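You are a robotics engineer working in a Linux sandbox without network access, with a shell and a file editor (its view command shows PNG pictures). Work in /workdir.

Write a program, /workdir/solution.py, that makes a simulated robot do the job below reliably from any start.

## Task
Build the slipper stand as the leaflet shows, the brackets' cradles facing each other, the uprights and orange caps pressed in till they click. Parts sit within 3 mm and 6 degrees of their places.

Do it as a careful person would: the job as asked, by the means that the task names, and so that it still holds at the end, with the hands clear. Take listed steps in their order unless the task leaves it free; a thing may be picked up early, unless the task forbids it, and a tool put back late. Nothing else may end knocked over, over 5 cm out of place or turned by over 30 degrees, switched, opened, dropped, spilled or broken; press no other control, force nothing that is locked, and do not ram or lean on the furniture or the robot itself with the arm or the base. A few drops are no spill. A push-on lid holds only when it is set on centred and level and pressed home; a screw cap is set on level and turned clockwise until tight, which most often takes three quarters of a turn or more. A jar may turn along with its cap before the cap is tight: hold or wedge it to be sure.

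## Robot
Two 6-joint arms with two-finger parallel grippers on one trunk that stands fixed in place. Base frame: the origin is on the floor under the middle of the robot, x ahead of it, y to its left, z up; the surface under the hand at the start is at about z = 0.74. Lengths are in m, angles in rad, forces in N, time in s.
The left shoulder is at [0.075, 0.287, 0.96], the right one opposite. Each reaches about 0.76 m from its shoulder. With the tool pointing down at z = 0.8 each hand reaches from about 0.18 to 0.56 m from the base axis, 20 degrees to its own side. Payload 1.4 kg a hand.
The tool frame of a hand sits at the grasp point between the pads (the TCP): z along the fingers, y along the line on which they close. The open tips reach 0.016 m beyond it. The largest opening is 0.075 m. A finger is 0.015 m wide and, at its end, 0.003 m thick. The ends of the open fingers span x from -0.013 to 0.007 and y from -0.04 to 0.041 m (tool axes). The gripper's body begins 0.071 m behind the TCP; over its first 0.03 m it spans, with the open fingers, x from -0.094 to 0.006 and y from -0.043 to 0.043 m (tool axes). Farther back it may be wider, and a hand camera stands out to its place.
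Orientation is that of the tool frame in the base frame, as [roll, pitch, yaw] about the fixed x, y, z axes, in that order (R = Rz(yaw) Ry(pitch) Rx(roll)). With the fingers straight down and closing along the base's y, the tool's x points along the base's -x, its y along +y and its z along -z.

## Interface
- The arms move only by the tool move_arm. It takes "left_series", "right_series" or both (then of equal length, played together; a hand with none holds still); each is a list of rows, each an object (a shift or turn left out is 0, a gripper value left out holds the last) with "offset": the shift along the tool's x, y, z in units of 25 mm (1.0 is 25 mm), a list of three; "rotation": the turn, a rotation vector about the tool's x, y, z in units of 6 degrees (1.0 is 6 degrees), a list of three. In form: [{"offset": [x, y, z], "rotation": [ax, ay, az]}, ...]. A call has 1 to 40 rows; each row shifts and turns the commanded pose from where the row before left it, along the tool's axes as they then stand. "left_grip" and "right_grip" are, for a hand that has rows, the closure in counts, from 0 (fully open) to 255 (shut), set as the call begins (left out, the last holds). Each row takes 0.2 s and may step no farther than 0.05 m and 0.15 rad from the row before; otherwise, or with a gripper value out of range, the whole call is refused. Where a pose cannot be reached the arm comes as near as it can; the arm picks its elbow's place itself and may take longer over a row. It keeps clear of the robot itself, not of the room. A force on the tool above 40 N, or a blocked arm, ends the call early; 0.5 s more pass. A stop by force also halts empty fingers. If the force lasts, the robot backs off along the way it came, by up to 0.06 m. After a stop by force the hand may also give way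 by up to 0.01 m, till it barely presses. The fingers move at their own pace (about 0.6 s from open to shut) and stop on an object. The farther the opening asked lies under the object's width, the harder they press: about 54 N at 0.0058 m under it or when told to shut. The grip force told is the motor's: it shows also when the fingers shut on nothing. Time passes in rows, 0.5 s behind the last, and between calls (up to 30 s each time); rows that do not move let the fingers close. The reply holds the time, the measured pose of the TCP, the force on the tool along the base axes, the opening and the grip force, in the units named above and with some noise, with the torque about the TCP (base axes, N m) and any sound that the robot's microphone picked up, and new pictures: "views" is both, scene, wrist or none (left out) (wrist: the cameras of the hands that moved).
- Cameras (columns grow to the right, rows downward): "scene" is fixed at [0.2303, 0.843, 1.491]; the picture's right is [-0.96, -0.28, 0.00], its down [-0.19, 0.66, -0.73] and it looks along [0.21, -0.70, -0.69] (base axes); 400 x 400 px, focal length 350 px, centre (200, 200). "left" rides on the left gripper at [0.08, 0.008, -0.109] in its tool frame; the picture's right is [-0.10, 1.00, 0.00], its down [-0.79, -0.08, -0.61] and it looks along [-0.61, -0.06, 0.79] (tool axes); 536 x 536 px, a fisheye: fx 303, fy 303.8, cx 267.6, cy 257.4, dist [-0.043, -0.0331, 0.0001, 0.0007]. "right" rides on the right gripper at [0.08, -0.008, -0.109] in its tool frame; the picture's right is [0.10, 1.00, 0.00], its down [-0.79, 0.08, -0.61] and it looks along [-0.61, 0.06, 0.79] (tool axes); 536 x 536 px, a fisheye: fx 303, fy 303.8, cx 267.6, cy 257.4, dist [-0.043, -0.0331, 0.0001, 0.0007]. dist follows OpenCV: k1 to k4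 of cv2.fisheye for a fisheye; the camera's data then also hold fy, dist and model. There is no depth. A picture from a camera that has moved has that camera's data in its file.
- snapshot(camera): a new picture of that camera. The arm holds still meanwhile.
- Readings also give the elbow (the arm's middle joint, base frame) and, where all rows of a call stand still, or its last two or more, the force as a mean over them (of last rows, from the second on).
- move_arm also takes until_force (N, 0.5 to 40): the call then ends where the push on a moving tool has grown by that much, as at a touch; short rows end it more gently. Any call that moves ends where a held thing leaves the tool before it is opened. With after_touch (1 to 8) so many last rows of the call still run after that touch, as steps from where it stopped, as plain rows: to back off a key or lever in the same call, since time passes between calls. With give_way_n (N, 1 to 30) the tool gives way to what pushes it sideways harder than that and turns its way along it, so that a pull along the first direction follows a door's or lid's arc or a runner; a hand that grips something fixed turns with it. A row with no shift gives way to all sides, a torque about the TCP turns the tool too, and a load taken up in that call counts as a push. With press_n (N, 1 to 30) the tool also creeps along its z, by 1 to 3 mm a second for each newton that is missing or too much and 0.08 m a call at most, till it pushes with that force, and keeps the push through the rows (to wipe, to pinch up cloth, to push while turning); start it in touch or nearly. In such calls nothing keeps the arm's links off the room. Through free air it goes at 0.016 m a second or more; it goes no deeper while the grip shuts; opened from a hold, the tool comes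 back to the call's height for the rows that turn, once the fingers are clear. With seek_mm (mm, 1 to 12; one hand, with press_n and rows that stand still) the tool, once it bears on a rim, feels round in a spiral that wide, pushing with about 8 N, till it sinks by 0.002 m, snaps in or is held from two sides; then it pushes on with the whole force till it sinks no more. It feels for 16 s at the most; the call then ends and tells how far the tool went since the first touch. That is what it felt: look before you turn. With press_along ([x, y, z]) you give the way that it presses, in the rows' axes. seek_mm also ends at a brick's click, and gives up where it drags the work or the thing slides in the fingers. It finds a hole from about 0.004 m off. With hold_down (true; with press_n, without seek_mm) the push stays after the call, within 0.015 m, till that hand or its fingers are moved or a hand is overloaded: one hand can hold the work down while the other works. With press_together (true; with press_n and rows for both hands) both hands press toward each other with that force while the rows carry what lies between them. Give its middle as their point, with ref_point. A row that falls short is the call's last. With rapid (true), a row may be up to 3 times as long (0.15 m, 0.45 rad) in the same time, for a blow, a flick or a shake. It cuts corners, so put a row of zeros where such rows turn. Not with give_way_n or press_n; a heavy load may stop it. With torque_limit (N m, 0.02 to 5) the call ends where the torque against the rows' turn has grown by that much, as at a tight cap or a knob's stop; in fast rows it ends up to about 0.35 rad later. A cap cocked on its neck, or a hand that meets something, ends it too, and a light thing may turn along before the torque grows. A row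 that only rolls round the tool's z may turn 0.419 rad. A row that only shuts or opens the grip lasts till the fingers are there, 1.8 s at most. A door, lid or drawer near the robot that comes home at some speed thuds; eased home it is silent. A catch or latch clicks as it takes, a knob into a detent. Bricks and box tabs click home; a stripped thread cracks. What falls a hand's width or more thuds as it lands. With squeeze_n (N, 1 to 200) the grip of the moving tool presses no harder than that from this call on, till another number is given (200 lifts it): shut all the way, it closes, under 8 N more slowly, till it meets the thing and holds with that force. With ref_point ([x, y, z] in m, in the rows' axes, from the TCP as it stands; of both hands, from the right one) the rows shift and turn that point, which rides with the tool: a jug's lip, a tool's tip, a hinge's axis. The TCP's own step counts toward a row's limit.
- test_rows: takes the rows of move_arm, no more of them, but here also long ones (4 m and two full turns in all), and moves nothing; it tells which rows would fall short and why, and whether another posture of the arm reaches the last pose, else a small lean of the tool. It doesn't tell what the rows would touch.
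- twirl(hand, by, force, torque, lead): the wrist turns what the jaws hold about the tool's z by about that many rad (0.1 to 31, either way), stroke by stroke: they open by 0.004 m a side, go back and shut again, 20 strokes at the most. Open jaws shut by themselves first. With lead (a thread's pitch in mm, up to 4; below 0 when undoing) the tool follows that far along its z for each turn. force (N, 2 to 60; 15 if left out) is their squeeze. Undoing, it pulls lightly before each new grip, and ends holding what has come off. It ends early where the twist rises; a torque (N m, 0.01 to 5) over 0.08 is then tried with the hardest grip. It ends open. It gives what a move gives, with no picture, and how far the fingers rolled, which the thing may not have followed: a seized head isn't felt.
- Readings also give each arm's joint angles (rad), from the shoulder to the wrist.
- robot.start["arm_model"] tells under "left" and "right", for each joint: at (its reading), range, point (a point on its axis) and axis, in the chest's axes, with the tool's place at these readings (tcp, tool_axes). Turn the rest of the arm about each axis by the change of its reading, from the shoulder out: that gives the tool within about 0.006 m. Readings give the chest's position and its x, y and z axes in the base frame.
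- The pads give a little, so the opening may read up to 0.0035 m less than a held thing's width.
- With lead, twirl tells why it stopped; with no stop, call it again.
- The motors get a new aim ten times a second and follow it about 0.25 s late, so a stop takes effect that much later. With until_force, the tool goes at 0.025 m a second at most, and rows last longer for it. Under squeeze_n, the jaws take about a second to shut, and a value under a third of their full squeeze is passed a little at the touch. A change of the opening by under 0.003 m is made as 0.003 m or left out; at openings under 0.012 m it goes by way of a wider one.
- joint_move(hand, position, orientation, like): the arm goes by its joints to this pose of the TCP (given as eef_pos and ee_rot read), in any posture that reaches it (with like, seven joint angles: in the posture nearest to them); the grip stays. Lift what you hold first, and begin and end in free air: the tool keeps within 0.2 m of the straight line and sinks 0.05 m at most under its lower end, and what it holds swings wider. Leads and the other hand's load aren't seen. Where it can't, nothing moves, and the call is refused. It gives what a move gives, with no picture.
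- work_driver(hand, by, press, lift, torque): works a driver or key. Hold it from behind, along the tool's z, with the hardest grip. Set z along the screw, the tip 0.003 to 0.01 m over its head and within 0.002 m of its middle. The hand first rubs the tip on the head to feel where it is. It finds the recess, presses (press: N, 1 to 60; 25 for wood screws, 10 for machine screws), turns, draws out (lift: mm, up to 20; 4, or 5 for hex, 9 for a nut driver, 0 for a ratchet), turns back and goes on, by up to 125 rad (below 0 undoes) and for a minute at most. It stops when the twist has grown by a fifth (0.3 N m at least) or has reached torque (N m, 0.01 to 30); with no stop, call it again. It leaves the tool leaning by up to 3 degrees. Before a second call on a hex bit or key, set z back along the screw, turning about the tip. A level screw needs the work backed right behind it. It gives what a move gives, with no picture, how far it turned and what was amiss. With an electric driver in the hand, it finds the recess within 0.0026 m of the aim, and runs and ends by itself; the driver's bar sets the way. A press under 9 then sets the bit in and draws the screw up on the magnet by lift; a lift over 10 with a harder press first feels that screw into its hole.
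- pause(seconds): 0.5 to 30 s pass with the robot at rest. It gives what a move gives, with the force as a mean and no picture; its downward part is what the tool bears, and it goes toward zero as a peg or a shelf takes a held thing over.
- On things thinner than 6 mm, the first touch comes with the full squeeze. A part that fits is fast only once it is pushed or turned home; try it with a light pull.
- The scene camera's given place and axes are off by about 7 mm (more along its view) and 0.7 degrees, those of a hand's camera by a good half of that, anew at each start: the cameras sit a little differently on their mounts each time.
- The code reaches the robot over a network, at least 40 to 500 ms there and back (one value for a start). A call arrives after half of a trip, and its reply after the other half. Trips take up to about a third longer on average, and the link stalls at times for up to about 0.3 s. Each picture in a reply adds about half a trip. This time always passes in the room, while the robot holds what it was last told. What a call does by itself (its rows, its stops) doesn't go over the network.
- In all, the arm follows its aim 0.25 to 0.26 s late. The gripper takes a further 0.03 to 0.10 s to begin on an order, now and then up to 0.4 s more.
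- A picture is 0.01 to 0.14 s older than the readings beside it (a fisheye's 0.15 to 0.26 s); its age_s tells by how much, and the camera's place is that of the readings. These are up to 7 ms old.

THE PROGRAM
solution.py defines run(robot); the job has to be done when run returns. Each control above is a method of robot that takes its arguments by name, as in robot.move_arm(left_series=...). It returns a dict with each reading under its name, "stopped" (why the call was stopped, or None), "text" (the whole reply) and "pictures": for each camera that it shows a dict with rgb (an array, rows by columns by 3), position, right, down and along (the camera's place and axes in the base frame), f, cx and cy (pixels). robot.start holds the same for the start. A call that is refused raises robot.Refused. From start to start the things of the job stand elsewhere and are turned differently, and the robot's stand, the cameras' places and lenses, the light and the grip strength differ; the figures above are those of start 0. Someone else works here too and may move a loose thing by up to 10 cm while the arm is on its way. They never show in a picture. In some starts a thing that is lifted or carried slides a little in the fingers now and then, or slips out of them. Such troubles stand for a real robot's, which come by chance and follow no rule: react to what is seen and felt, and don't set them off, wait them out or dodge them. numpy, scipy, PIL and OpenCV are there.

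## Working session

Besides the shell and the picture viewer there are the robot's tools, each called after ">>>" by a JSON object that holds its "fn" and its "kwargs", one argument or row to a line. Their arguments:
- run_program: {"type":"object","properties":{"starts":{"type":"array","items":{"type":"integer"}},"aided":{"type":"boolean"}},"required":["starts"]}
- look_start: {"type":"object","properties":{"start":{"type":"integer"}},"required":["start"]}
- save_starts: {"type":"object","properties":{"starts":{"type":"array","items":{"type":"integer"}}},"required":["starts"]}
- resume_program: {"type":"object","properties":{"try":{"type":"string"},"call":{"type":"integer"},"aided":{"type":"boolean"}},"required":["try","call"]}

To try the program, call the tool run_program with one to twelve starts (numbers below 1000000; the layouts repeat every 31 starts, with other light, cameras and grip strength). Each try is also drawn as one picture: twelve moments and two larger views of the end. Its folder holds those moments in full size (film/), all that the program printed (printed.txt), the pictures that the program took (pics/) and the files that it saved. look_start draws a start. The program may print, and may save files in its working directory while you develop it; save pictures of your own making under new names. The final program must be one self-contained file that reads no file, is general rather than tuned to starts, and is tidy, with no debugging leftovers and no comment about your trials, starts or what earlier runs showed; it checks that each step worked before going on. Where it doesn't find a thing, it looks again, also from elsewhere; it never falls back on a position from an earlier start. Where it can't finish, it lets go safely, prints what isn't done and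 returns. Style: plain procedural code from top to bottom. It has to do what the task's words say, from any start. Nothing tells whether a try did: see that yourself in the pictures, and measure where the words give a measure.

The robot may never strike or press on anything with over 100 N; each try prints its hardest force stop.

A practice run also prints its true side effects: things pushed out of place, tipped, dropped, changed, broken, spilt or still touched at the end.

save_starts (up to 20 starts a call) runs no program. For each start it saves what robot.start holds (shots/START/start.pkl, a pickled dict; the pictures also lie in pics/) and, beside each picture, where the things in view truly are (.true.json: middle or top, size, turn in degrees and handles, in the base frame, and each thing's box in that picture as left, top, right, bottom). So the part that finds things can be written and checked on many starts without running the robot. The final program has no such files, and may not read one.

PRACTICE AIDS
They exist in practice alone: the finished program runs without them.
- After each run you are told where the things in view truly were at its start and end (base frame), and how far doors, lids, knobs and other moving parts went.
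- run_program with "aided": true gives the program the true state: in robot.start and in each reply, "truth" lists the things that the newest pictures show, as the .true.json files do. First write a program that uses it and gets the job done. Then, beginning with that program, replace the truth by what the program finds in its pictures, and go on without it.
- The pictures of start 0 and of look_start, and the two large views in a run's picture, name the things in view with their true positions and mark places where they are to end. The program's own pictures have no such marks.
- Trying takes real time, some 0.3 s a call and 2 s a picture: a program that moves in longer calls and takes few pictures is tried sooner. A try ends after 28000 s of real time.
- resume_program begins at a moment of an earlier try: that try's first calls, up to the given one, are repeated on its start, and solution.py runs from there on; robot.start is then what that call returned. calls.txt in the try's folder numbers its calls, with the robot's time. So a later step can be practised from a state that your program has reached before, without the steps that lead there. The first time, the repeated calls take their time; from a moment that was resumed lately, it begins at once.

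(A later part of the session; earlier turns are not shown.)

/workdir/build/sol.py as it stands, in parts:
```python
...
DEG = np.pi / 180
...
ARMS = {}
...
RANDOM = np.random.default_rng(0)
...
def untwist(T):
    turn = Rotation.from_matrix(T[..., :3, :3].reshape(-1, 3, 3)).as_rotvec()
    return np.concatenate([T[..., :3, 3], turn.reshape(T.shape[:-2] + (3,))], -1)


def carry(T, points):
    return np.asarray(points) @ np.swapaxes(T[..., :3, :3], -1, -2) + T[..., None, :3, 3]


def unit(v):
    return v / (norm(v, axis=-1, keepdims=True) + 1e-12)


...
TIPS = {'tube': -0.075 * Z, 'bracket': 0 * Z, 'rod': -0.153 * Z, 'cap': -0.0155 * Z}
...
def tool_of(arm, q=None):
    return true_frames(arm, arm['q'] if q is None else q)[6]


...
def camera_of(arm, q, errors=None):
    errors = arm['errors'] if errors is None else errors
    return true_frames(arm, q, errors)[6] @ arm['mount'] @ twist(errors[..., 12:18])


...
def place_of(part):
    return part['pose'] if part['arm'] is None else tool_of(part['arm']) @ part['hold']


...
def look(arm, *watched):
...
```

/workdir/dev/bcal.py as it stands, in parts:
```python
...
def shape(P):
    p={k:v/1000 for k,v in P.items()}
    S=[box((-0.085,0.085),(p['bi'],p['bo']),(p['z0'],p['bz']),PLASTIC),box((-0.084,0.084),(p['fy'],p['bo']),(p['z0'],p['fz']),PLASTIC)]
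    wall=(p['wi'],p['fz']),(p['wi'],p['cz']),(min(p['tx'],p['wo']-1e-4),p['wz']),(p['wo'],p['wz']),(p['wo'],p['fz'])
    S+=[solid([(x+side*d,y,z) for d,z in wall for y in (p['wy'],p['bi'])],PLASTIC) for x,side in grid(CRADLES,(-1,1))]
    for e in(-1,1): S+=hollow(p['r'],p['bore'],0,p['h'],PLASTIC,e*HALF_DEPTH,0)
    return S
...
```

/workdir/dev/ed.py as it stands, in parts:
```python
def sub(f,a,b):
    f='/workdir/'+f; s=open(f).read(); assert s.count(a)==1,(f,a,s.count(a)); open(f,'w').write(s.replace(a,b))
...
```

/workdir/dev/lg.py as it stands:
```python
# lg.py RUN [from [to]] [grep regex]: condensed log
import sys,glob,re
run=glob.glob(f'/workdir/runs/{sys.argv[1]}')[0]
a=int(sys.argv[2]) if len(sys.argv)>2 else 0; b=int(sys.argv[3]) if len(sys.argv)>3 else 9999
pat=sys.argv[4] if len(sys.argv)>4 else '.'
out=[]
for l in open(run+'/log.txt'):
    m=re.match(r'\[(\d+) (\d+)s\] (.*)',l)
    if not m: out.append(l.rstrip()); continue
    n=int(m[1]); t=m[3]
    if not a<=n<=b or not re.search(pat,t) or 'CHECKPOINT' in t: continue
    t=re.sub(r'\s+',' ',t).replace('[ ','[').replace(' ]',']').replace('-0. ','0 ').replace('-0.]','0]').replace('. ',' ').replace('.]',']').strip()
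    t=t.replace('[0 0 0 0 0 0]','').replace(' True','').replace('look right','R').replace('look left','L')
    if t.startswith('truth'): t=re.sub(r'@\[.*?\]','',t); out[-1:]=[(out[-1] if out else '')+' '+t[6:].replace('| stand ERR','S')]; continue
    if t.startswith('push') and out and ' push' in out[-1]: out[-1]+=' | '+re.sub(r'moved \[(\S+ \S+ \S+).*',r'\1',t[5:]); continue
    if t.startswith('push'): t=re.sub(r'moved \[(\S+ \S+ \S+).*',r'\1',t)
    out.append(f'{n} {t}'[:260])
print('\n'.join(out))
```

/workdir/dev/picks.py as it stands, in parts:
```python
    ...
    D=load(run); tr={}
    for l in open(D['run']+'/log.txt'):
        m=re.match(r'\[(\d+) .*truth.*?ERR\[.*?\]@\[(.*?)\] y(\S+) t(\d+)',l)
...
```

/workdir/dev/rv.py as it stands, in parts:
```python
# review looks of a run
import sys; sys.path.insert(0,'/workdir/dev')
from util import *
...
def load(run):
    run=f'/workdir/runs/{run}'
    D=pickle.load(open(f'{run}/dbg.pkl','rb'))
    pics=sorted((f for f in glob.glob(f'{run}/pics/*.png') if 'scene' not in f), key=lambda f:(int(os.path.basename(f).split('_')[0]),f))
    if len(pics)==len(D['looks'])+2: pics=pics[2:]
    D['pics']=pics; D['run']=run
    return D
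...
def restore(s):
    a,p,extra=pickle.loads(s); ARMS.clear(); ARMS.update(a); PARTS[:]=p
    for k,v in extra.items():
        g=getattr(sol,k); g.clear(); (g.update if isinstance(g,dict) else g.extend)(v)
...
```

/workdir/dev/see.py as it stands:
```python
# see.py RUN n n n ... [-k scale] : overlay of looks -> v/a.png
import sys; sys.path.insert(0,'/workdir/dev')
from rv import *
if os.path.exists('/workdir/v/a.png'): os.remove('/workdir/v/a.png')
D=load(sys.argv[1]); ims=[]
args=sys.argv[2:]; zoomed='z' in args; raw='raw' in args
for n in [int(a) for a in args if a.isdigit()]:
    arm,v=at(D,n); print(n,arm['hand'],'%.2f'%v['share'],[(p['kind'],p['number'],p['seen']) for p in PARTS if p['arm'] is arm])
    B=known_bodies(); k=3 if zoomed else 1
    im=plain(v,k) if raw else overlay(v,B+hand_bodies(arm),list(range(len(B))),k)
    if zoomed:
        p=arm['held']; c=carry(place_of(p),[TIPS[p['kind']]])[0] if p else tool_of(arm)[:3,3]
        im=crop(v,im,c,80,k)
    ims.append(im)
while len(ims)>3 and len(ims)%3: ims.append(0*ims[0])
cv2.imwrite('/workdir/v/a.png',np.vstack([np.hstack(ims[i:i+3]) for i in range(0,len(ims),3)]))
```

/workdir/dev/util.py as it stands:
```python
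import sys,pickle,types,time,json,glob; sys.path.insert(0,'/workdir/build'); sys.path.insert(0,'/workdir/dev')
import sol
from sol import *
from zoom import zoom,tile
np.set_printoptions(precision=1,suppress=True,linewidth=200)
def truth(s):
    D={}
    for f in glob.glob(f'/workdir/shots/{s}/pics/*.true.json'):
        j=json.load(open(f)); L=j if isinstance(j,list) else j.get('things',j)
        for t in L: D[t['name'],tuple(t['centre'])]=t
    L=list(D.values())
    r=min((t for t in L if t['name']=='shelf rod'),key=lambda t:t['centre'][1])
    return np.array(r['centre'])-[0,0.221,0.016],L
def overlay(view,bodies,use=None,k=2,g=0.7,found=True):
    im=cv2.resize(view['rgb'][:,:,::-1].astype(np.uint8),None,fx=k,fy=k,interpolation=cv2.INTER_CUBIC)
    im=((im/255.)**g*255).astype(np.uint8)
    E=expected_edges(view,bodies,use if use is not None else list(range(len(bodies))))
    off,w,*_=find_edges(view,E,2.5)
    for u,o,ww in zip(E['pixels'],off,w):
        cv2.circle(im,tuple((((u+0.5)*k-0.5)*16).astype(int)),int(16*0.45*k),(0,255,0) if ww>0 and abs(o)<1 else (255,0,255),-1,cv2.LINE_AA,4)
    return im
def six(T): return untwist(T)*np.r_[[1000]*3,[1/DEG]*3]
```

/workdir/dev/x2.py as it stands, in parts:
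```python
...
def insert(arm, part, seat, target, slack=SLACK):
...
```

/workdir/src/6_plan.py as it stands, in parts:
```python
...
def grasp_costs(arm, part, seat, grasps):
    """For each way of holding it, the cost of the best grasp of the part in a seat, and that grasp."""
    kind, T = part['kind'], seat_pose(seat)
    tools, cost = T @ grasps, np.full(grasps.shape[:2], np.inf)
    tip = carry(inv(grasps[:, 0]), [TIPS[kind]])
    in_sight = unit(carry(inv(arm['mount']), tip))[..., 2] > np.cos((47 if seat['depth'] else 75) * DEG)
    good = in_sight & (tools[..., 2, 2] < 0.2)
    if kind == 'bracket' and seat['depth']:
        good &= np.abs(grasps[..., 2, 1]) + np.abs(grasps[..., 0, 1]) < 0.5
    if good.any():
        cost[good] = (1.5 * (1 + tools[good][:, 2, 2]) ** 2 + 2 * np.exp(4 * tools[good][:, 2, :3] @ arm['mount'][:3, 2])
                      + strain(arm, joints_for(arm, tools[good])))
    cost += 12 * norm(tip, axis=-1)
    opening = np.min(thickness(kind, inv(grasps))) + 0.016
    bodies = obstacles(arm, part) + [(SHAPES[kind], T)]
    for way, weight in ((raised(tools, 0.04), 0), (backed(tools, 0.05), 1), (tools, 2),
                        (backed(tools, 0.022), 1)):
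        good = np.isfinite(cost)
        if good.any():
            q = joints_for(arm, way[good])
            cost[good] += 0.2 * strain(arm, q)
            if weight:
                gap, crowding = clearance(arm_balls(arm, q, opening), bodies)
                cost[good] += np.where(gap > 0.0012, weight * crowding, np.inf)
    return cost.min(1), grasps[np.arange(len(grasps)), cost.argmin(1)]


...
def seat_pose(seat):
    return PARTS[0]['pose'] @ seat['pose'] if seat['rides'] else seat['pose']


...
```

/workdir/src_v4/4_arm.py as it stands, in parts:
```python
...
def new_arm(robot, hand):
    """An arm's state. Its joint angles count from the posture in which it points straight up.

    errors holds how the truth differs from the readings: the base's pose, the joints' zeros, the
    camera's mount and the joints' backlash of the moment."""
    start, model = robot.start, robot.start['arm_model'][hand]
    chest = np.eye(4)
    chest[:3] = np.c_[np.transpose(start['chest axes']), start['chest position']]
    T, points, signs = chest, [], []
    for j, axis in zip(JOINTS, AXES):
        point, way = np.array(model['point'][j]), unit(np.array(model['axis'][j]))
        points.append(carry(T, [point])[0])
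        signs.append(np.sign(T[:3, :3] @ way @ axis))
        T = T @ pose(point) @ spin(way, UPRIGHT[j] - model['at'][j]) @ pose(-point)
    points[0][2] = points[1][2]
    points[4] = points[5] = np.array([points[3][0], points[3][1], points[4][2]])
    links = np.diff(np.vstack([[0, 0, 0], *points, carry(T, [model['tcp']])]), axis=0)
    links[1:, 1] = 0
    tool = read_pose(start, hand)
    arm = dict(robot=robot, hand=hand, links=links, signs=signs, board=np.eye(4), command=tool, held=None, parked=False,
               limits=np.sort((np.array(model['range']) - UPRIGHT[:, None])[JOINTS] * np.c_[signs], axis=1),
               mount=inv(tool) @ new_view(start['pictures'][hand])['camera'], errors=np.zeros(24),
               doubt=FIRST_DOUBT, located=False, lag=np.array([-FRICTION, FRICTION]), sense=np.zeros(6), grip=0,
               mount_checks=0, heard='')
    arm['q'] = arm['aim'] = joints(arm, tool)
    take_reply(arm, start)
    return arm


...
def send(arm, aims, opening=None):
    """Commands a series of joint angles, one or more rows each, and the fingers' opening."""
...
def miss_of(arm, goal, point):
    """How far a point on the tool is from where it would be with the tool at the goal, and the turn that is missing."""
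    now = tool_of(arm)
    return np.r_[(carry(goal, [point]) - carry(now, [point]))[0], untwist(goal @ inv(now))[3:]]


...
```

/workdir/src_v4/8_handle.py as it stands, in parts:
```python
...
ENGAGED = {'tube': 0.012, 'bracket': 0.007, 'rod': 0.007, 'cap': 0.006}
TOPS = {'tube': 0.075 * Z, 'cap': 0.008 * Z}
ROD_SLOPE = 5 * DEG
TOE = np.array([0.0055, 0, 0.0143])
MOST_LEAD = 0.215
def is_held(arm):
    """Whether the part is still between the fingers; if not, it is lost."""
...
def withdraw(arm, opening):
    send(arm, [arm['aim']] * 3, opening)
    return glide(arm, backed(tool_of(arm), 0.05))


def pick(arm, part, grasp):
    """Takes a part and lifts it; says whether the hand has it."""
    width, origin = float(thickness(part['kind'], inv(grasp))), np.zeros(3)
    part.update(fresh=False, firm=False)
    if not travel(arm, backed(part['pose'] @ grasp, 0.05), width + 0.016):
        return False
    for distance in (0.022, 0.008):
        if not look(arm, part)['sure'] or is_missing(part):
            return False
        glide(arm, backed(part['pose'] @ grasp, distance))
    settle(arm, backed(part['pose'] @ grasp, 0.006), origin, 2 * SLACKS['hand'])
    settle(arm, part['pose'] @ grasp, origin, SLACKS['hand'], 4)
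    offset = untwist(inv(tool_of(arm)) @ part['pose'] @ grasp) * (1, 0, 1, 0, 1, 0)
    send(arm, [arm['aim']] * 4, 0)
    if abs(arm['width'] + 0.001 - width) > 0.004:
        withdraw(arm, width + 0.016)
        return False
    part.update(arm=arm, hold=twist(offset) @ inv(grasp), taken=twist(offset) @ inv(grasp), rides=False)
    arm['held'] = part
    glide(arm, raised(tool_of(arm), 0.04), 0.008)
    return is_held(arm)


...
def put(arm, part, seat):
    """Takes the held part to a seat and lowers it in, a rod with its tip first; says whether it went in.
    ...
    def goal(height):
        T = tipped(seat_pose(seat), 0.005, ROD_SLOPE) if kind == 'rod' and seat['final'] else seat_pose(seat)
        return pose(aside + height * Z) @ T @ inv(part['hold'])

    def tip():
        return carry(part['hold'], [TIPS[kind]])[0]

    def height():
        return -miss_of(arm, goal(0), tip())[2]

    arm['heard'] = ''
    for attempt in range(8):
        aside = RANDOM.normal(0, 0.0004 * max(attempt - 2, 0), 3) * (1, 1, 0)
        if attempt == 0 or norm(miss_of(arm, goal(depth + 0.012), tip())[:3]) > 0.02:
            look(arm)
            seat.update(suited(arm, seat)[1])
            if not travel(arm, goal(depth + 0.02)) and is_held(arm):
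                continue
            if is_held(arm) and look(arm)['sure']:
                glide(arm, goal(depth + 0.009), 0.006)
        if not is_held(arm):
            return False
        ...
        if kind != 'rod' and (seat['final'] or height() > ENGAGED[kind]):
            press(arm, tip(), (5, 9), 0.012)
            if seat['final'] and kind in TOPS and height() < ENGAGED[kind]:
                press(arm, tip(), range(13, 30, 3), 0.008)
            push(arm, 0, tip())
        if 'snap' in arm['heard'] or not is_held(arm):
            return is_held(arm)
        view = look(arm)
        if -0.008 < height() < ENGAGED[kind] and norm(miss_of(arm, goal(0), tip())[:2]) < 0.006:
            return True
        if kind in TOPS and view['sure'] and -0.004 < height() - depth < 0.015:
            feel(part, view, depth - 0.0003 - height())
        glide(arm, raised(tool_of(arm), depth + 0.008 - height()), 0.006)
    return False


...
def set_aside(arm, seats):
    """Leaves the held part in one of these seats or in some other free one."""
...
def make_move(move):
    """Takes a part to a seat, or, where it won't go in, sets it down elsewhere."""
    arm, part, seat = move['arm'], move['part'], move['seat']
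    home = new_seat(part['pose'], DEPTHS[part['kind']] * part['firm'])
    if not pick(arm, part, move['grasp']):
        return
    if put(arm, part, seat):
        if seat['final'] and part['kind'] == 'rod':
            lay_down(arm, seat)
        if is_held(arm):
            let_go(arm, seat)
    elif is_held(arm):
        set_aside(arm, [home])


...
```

```bash
cd /workdir && python dev/lg.py 016_start1 16 132 | sed 's/stand \[[^]]*\]//; s/ S\[.*//; s/jump/j/' | cut -c1-250
```

```text
16 R 0.80 j [0.3 -0.8 0] 
16 PICK_OUT 3 cpu 13 bracket10 [35, -275, 0, 0, 0, 10, 0, -10, 0]; bracket11 [35, -215, -1, 0, 0, 10, 0, 10, 0]; cap12 [-104, -353, 15, 0, 0, 10, 0, 10, 0]; cap13 [-103, -246, 15, 0, 0, 10, 0, 10, 0]; cap14 [-16, -374, 15, 0, 0, 10, 0, 10, 0]; cap15 
16 PLAN tube3 right cost 18.6 grasp [-2 -1 -13 -31 117 18] to [125 150 101 0 0 20] final cpu 1
18 travel right 31s miss [1.4 -0.4 2.8] q [-25 11 143 -20 -45 -34] w 0.0302
19 R 0.84 j [-2 2 -2.1]  | tube3 75/80 [0.2 0.2 -0.1 -0.1 0.1 0] tube3 ERR[0.2 0.2 -0.1] y-90.0 t0
21 R 0.81 j [-0.4 0.1 -1.2]  | tube3 57/64  tube3 ERR[0.2 0.2 -0.1] y-90.0 t0
22 settle [1.7 -0.4 -0.4 0.1 -0.1 0] -> [1.7 -0.4 -0.4 0.1 -0.1 0] n 0
26 settle [4.3 1.1 -5.6 0.1 -0.1 0] -> [-2.3 0.6 -0.8 0.5 0.4 0.8] n 4 False
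28 PICK w 0.0119
29 R 0.80 j [-0.8 0.4 -0.9]  | tube3 25/37 [0 0.4 0 -0.2 0 0.3] tube3 ERR[-0.1 0.3 -0.8] y-90.0 t1
31 travel right 17s miss [0.6 1 -5.1] q [46 65 46 7 -3 -1] w 0.0119
32 R 0.88 j [-1.2 -7.9 -7.1]  | tube3 24/59 [0 -0.4 0 0.2 0 -0.3] tube3 ERR[-0.7 -3.6 -0.5] y-69.0 t1
34 R 0.82 j [0.1 -0.1 -0.2]  | tube3 36/55 [-0.1 0.2 0 -0.1 0 0.1] tube3 ERR[-0.7 -4.3 -0.4] y-69.0 t1
38 settle [3.2 0.3 -1.1 0.2 -0.4 -0.1] -> [0.8 1.8 1.5 0.4 -0.2 0.8] n 4
45 lower (1.1 1.1 -24.6) (0.3 -0.4 -23.7) (-1.2 -1.3 -22.7) (-2.0 -1.8 -22.8) (0.0 0.5 -20.0) (0.2 -0.2 -20.3) (0.4 -0.4 -19.9) end [0.4 -0.4 -19.9 0.3 -0.3 1] F [-6.8 -6.6 1.4]
46 push 5 -4.8 -5.6 -13.7 | 9 -1.8 1.9 -2.9
47 PRESS False
48 push 13 -2.1 -1.1 -4 | 16 -2.2 -0.3 -3.3 | 19! moved  F [1.8 0.6 17.8] w 0.0119
49 PRESS False
50 push 0 5.4 -1 5.8
51 R 0.71 j [-0.4 0 -1.5]  | tube3 14/32 [0.1 -0.2 0 0.1 0 -0.1] tube3 ERR[-1 -2.9 -0.9] y-72.0 t2
53 R 0.79 j [-0.3 -2.8 1]  | tube3 32/60 [-0.4 0.1 -0.2 0 0 0] tube3 ERR[-0.9 -5.5 0.4] y-72.0 t2
54 TEXT move_arm stopped in row 1 (right hand): the arm was blocked; the commanded pose is now the measured one
54 RESYNC right [0 -48 -39 -19 -21 -1]
56 settle [7.4 9 10 2.4 -2.1 1.3] -> [0.4 1.3 1.5 0.4 -0.3 1.3] n 3
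61 lower (-0.4 -2.0 -28.5) (2.3 0.3 -23.3) (2.1 2.4 -20.8) (-1.7 1.4 -20.8) (-1.1 -0.5 -21.0) end [-1.1 -0.5 -21 0.3 0.1 0.9] F [-2 -1 0.8]
62 push 5 -0.9 2.5 0 | 9 -1.3 -0.3 -1.4
63 PRESS False
64 push 0 1.7 -1.4 1.5
65 R 0.82 j [-0.3 -0.6 0.1]  | tube3 37/60 [-0.1 0 0 0 0 0] tube3 ERR[-1 -5.9 1.3] y-72.0 t5
65 feel [0.2 0.1 -1.1] ERR[-0.8 -5.8 0.2]@[127 153 121] y-72.0 t5
67 R 0.79 j [1.2 0.1 0]  | tube3 22/58  tube3 ERR[-0.9 -4.9 -0.2] y-72.0 t4
67 settle [-0.7 -1.4 -0.3 0.6 -0.1 0.6] -> [-0.7 -1.4 -0.3 0.6 -0.1 0.6] n 0
77 lower (-1.6 -1.3 -28.4) (0.1 1.5 -23.0) (2.1 2.0 -21.0) (3.2 -0.1 -21.6) (0.6 1.7 -20.6) (-3.5 -1.8 -24.9) (-0.4 -0.8 -21.9) (2.3 -1.0 -20.8) (1.3 -0.4 -20.6) (-1.5 -0.1 -20.2) end [-1.5 -0.1 -20.2 0.7 0.1 0.4] F [-4.1 -3.6 2.3]
78 push 5 -0.5 2.3 0.6 | 9 -1.2 1.1 -0.6
79 PRESS False
80 push 0 1.7 -2.2 1.4
81 R 0.82 j [-1 -0.6 -0.7]  | tube3 38/59 [-0.9 -0.1 -0.5 0.1 0 -0.1] tube3 ERR[-1.4 -6.7 -1.1] y-71.0 t5
81 feel [-0.1 0.1 -1.7] ERR[-1.4 -6.5 -2.8]@[127 154 124] y-71.0 t5
83 R 0.81 j [0 1.6 0.3]  | tube3 31/63 [0 -0.2 0 0.1 0 -0.1] tube3 ERR[0.2 -5 -0.3] y-71.0 t4
85 settle [-2.4 -2.3 -2.3 0.7 0.6 0.3] -> [0.8 -0.9 -0.3 1 -0.4 0.6] n 2
93 lower (0.3 0.9 -27.4) (0.9 0.9 -26.3) (0.3 0.1 -21.5) (-2.5 -3.4 -24.6) (-1.9 -2.1 -23.7) (1.1 1.8 -20.1) (0.5 1.4 -20.7) (-1.9 -4.3 -24.9) end [-1.9 -4.3 -24.9 0.1 -0.1 1.6] F [0.7 -0.8 1]
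94 push 5 -2.5 0.3 -5 | 9 -0.2 0.6 -0.6
95 PRESS False
96 push 0 1.5 -3.2 0.3
97 R 0.82 j [0.1 -0.9 -0.7]  | tube3 24/53  tube3 ERR[-1 -5.8 -1] y-73.0 t4
97 feel [-0.1 0.4 1.2] ERR[-1.1 -5.4 0.2]@[128 153 121] y-73.0 t4
99 R 0.85 j [0.2 0.8 0]  | tube3 25/59  tube3 ERR[0.4 -4.5 0.8] y-73.0 t4
100 settle [-3.8 -3.6 -4.4 0 -0.3 1.7] -> [-1.3 -1.2 -1.8 0.6 -0.9 1.7] n 1
109 lower (1.1 0.7 -24.4) (2.9 2.1 -21.3) (1.3 -0.4 -23.3) (0.6 0.5 -22.2) (0.1 1.6 -19.9) (-2.5 -2.1 -22.0) (-2.9 -0.5 -20.0) (-2.6 -1.6 -20.5) (-2.1 -1.4 -20.7) end [-2.1 -1.4 -20.7 0.6 -0.9 1.6] F [6.8 6.9 -0.3]
110 push 5 -1.4 1.5 -0.3 | 9 -1.1 1.7 -0.1
111 PRESS False
112 push 0 0.4 -2.7 -0.3
113 R 0.83 j [0.4 -0.8 -0.2]  | tube3 27/51 [-0.3 -0.1 -0.2 0 0 -0.1] tube3 ERR[-1 -4.5 0.2] y-73.0 t3
113 feel [0 0.3 -0.1] ERR[-1 -4.2 0.2]@[127 152 121] y-73.0 t3
115 R 0.83 j [-0.2 0.2 -0.3]  | tube3 26/59  tube3 ERR[-0.6 -4.7 -0.4] y-73.0 t3
115 settle [-1.4 -0.8 3.9 0.5 -0.8 1.6] -> [-1.4 -0.8 3.9 0.5 -0.8 1.6] n 0
125 lower (-1.7 -1.1 -27.5) (-1.1 -1.0 -27.3) (0.9 2.0 -23.3) (2.6 2.2 -21.4) (1.8 -1.1 -22.3) (-0.2 -0.1 -22.4) (0.4 -0.3 -22.0) (0.2 0.6 -20.1) (0.6 -0.7 -20.1) (-0.5 -0.2 -19.8) end [-0.5 -0.2 -19.8 1.3 -0.3 -0.1] F [-5.3 -4.8 2.5]
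126 push 5 0.2 2.3 0.8 | 9 -1.2 0.9 -0.6
127 PRESS False
128 push 0 1 -2.1 1.5
129 R 0.84 j [-0.3 -0.9 -1.1]  | tube3 39/51 [-0.1 0.1 0 0 0 0] tube3 ERR[-1.8 -6.2 -5.6] y-71.0 t4
129 feel [0.1 0.2 -0.2] ERR[-1.7 -6 -5.8]@[126 155 127] y-71.0 t4
131 R 0.87 j [-0.3 0.6 0.8]  | tube3 32/58 [0 -0.3 0 0.1 0 -0.1] tube3 ERR[0.1 -4.2 0.2] y-71.0 t4
  File "solution.py", line 1788, in _run
    try: old(Proxy(robot))
         ~~~^^^^^^^^^^^^^^
  File "solution.py", line 1623, in run
    while steps and fit_all(steps[0]):
                    ~~~~~~~^^^^^^^^^^
  File "solution.py", line 1777, in _fit_all
    return old(kind)
  File "solution.py", line 1578, in fit_all
    make_move(move)
    ~~~~~~~~~^^^^^^
  File "solution.py", line 1726, in _make_move
    checkpoint('move%d' % len(DBG['checks'])); old(move); say('MOVED', name(move['part']), 'clicked' * move['part']['clicked'], 'fresh' * move['part']['fresh']); dump()
                                               ~~~^^^^^^
  File "solution.py", line 1496, in make_move
    set_aside(arm, [home])
    ~~~~~~~~~^^^^^^^^^^^^^
  File "solution.py", line 1477, in set_aside
    for _, seat in sorted((suited(arm, s) for s in seats + half_way_seats(part)), key=first)[:3]:
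                                                           ~~~~~~~~~~~~~~^^^^^^
  File "solution.py", line 1066, in half_way_seats
    for rest, spots in zip(rests + [as_it_lies] * (kind != 'tube' or as_it_lies[2, 2] < 0.5), SPOTS):
                                   ~~~~~~~~~~~~~^~~~~~~~~~~~~~~~~~~~~~~~~~~~~~~~~~~~~~~~~~~~
TypeError: can't multiply sequence by non-int of type 'numpy.bool'
```

```bash
cd /workdir && python dev/see.py 016_start1 34 65 97 z >/dev/null && cp v/a.png v/b.png && python dev/see.py 016_start1 34 51 65 >/dev/null && python - <<'E'
import cv2,numpy as np
a=cv2.imread('/workdir/v/a.png'); b=cv2.imread('/workdir/v/b.png'); a=cv2.resize(a,(b.shape[1],b.shape[0]),interpolation=cv2.INTER_AREA)
cv2.imwrite('/workdir/v/a.png',np.vstack([a,b]))
E
```

```text
(no output)
```

View /workdir/v/a.png

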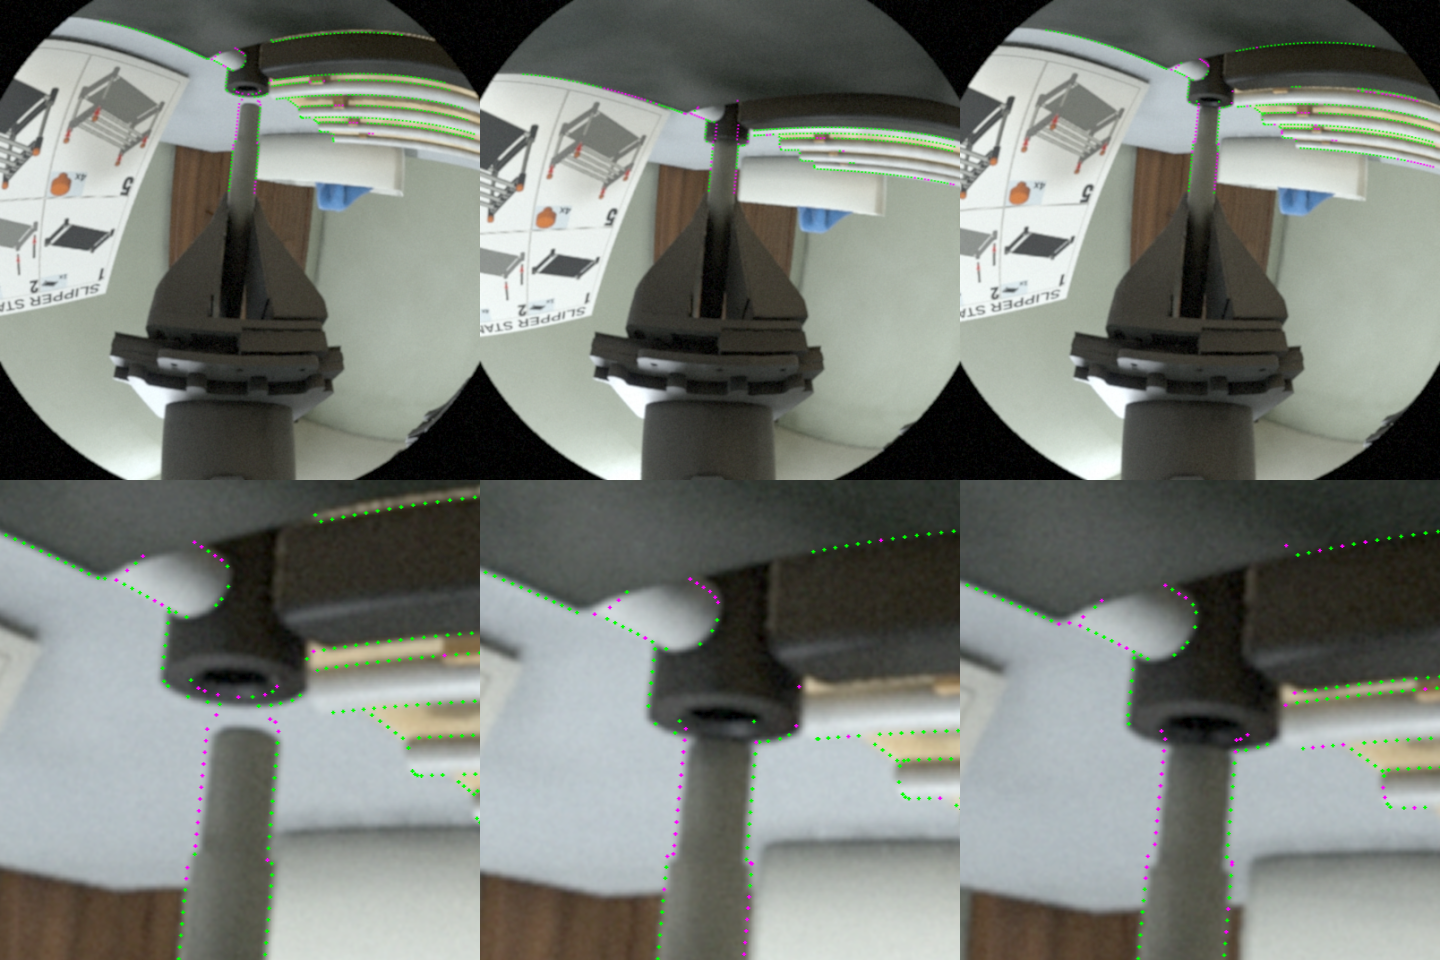

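```bash
cd /workdir && cat > dev/ins.py <<'E'
import sys; sys.path.insert(0,'/workdir/dev')
from rv import *
import re
rows=[]
for run in sys.argv[1:]:
    D=load(run); cur=None
    for l in open(D['run']+'/log.txt'):
        m=re.match(r'\[(\d+) \d+s\] (.*)',l)
        if not m: continue
        n=int(m[1]); t=m[2].strip()
        if t.startswith('PLAN'): cur=dict(kind=t.split()[1].rstrip('0123456789'),cost=float(t.split()[4]),low=0,final='final' in t,snap=False)
        if cur is None: continue
        if t.startswith('look'): last=n
        if 'snap' in t: cur['snap']=True
        if t.startswith('lower'):
            cur['low']+=1
            if cur['low']==1:
                k=[i for i,x in enumerate(D['looks']) if x[0]==last][0]; _,hand,s,w=D['looks'][k]; restore(s); arm=ARMS[hand]; p=arm['held']
                if p is None: cur=None; continue
                tip=carry(place_of(p),[TIPS[p['kind']]])[0]; C=camera_of(arm,arm['q'])
                cur.update(elev=np.arcsin(unit(C[:3,3]-tip)[2])/DEG,q=(arm['q']/DEG).round().astype(int),pitch=np.arccos(-tool_of(arm)[2,2])/DEG,lever=norm(tip-tool_of(arm)[:3,3])*1000,n=n)
        if t.startswith('PUT') and 'elev' in cur: rows.append((cur['kind'],round(cur['elev']),run[1:].replace('_start','/'),cur['n'],'c%.0f'%cur['cost'],'p%.0f'%cur['pitch'],'L%.0f'%cur['lever'],'el%d'%cur['q'][2],'F'*cur['final'],'x%d'%cur['low'],'snap'*cur['snap'],t[4:])); cur=None
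for r in sorted(rows):
    if r[0] in('tube','cap') and r[8]: print(r[0][0],*r[1:8],*r[9:11],'' if r[11]=='True' else 'FAIL',end=' | ')
E
python dev/ins.py 011_start{1,11,14,27,30,8} 012_start{1,11,14,27,30,8} 013_start{1,11,27,8} 016_start{0,1,15,2} 2>&1 | fold -w 230
```

```text
c 1 16/0 695 c13 p60 L20 el93 x1   | c 12 13/11 579 c12 p51 L25 el57 x1 snap  | c 15 12/30 1632 c12 p48 L24 el68 x1   | c 22 12/30 1679 c10 p39 L26 el57 x3   | c 22 13/11 452 c10 p41 L26 el67 x3 snap  | c 23 12/30 1779 c10 p38 L25
 el57 x1   | c 25 16/0 588 c10 p39 L28 el128 x3 snap  | c 29 13/8 481 c10 p32 L26 el125 x3 snap  | c 30 13/11 517 c10 p30 L22 el107 x1   | c 31 13/27 425 c9 p30 L27 el85 x1 snap  | c 31 13/27 532 c10 p30 L25 el53 x1   | c 31 13/8 
441 c9 p29 L26 el88 x1 snap  | c 33 13/8 556 c10 p31 L27 el56 x1 snap  | c 33 16/0 551 c9 p30 L29 el68 x1 snap  | c 42 13/11 618 c9 p18 L30 el59 x1 snap  | c 48 13/27 467 c9 p10 L24 el109 x1   | c 75 16/0 778 c12 p50 L26 el91 x1 s
nap  | c 76 13/8 597 c13 p50 L22 el90 x1   | c 86 13/27 594 c9 p30 L25 el92 x1 snap  | t 19 12/11 455 c18 p60 L63 el34 x1   | t 19 13/1 43 c19 p60 L60 el45 x1 snap  | t 19 13/11 77 c18 p59 L61 el44 x1 snap  | t 20 16/1 45 c19 p60 
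L62 el45 x8  FAIL | t 26 12/1 50 c18 p59 L77 el40 x1   | t 30 13/11 44 c15 p49 L71 el95 x1 snap  | t 30 13/27 80 c14 p50 L74 el49 x1 snap  | t 31 16/2 86 c14 p50 L77 el59 x1 snap  | t 32 12/27 391 c14 p48 L75 el55 x1 snap  | t 32 
12/8 134 c14 p49 L77 el128 x1   | t 32 16/0 75 c16 p50 L78 el38 x3 snap  | t 32 16/2 48 c14 p50 L78 el116 x1 snap  | t 33 12/27 349 c14 p48 L77 el123 x1   | t 33 12/30 50 c14 p47 L76 el30 x1   | t 36 12/27 194 c14 p44 L80 el119 x4
   | t 41 12/14 795 c12 p39 L90 el54 x1   | t 41 13/1 162 c12 p41 L91 el57 x8  FAIL | t 42 12/14 104 c12 p39 L91 el55 x8  FAIL | t 42 12/14 412 c12 p40 L93 el57 x8  FAIL | t 42 12/14 747 c12 p40 L92 el56 x1 snap  | t 42 13/11 111 
c13 p39 L90 el37 x1 snap  | t 43 12/11 500 c12 p40 L93 el41 x1 snap  | t 43 12/14 581 c12 p40 L93 el56 x8  FAIL | t 43 13/27 47 c12 p39 L93 el113 x1 snap  | t 43 13/8 45 c13 p41 L95 el116 x1 snap  | t 44 12/1 120 c12 p39 L92 el60 
x8   | t 44 13/8 78 c13 p40 L92 el43 x2 snap  | t 44 16/0 45 c13 p40 L93 el99 x1 snap  | t 44 16/15 50 c14 p39 L92 el37 x1 snap  | t 45 12/11 52 c14 p39 L87 el72 x2   | t 45 12/8 45 c12 p39 L95 el113 x2   | t 45 12/8 177 c12 p39 L
92 el42 x1   | t 48 12/27 55 c12 p34 L97 el104 x4   | t 50 16/0 139 c12 p30 L92 el50 x1 snap  | t 51 13/11 145 c12 p30 L104 el91 x1 snap  | t 52 12/11 348 c12 p30 L108 el53 x1   | t 52 12/30 95 c12 p30 L107 el61 x1   | t 52 12/30 
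144 c12 p29 L108 el56 x1   | t 52 12/30 184 c12 p29 L108 el117 x2   | t 52 13/27 111 c12 p30 L107 el61 x1 snap  | t 52 16/2 120 c12 p30 L107 el53 x1 snap  | t 53 13/8 129 c12 p30 L108 el72 x1 snap  | t 53 16/15 84 c12 p30 L109 el7
2 x1 snap  | t 54 12/11 120 c12 p31 L113 el49 x8  FAIL | t 54 12/30 264 c15 p35 L135 el118 x1   | t 57 16/0 178 c11 p20 L105 el89 x1 snap  | t 59 12/1 311 c12 p18 L107 el34 x1   | t 60 12/1 353 c12 p15 L104 el17 x8  FAIL | t 60 12
/8 221 c11 p19 L107 el44 x1   | t 78 16/2 153 c11 p20 L62 el80 x1 snap  | t 79 13/27 142 c11 p20 L62 el91 x1 snap  | t 79 16/15 159 c11 p21 L62 el68 x1 snap  | t 80 13/8 166 c11 p20 L67 el94 x1 snap  | 
```

```bash
cd /workdir && python - <<'E'
import sys; sys.path.insert(0,'dev')
from ed import *
H='src/8_handle.py'
sub(H,"""    offset = untwist(inv(tool_of(arm)) @ part['pose'] @ grasp) * (1, 0, 1, 0, 1, 0)
    send(arm, [arm['aim']] * 4, 0)
    if abs(arm['width'] + 0.001 - width) > 0.004:
        withdraw(arm, width + 0.016)
        return False
""","""    send(arm, [arm['aim']] * 4, 0)
    if abs(arm['width'] + 0.001 - width) > 0.004:
        withdraw(arm, width + 0.016)
        return False
    look(arm, part)
    offset = untwist(inv(tool_of(arm)) @ part['pose'] @ grasp) * (1, 0, 1, 0, 1, 0)
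""")
sub(H,"""    for attempt in range(8):
        aside = RANDOM.normal(0, 0.0004 * max(attempt - 2, 0), 3) * (1, 1, 0)
""","""    for attempt, farther in enumerate(TRIES):
        sight = unit((carry(tool_of(arm), [tip()])[0] - camera_of(arm, arm['q'])[:3, 3]) * (1, 1, 0))
        aside = farther * sight + RANDOM.normal(0, 0.001 * (attempt > 5), 3) * (1, 1, 0)
""")
sub(H,"ROD_SLOPE = 5 * DEG\n","# A picture tells little of how far away a tip is, so the later tries at a seat aim farther off and nearer.\nTRIES = np.array([0, 0, -2, 2, -4, 4, 0, -6, 6, 0]) / 1000\nROD_SLOPE = 5 * DEG\n")
sub(H,"tip())[:2]) < 0.006:\n            return True","tip())[:2]) < (0.006 if kind == 'rod' else 0.011):\n            return True")
sub(H,"""        if -0.008 < height() < ENGAGED[kind] and norm(miss_of(arm, goal(0), tip())[:2]) < (0.006 if kind == 'rod' else 0.011):
""","""        astray = norm(miss_of(arm, goal(0), tip())[:2] - aside[:2])
        if -0.008 < height() < ENGAGED[kind] and astray < (0.006 if kind == 'rod' else 0.011):
""")
sub(H,"""    if not pick(arm, part, move['grasp']):
        return
    if put(arm, part, seat):
""","""    if not pick(arm, part, move['grasp']):
        arm['failures'].append(home['pose'][:3, 3])
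    elif put(arm, part, seat):
""")
sub(H,"""    elif is_held(arm):
        set_aside(arm, [home])""","""    elif is_held(arm):
        arm['failures'].append(seat_pose(seat)[:3, 3])
        set_aside(arm, [home])""")
sub('src/4_arm.py',"mount_checks=0, heard='')","mount_checks=0, heard='', failures=[])")
sub('src/6_plan.py',"""    cost += 12 * norm(tip, axis=-1)
""","""    failures = sum(norm(place - T[:3, 3]) < 0.012 for place in arm['failures'])
    cost += 12 * norm(tip, axis=-1) + failures * RANDOM.uniform(3, 7, cost.shape)
""")
sub('src/6_plan.py','''the cost of the best grasp of the part in a seat, and that grasp."""''','''the cost of the best grasp of the part in a seat, and that grasp.
    Where the arm has failed before, the costs are higher and the choice varies."""''')
E
dev/mk.sh dev/dbg.py dev/log.py dev/y1.py; (python dev/smoke.py 4; python dev/smoke.py 2) > /tmp/a.txt 2>&1 & (cd /workdir; python dev/smoke.py 26; python dev/smoke.py 15) > /tmp/b.txt 2>&1; wait; cat /tmp/a.txt /tmp/b.txt
```

```text
1830 solution.py
The stand is built.
4 robot 985s cpu 40 done 14 plans 23
The stand is built.
2 robot 890s cpu 22 done 14 plans 21
The stand is built.
26 robot 983s cpu 38 done 14 plans 24
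The stand is built.
15 robot 989s cpu 27 done 14 plans 22
```

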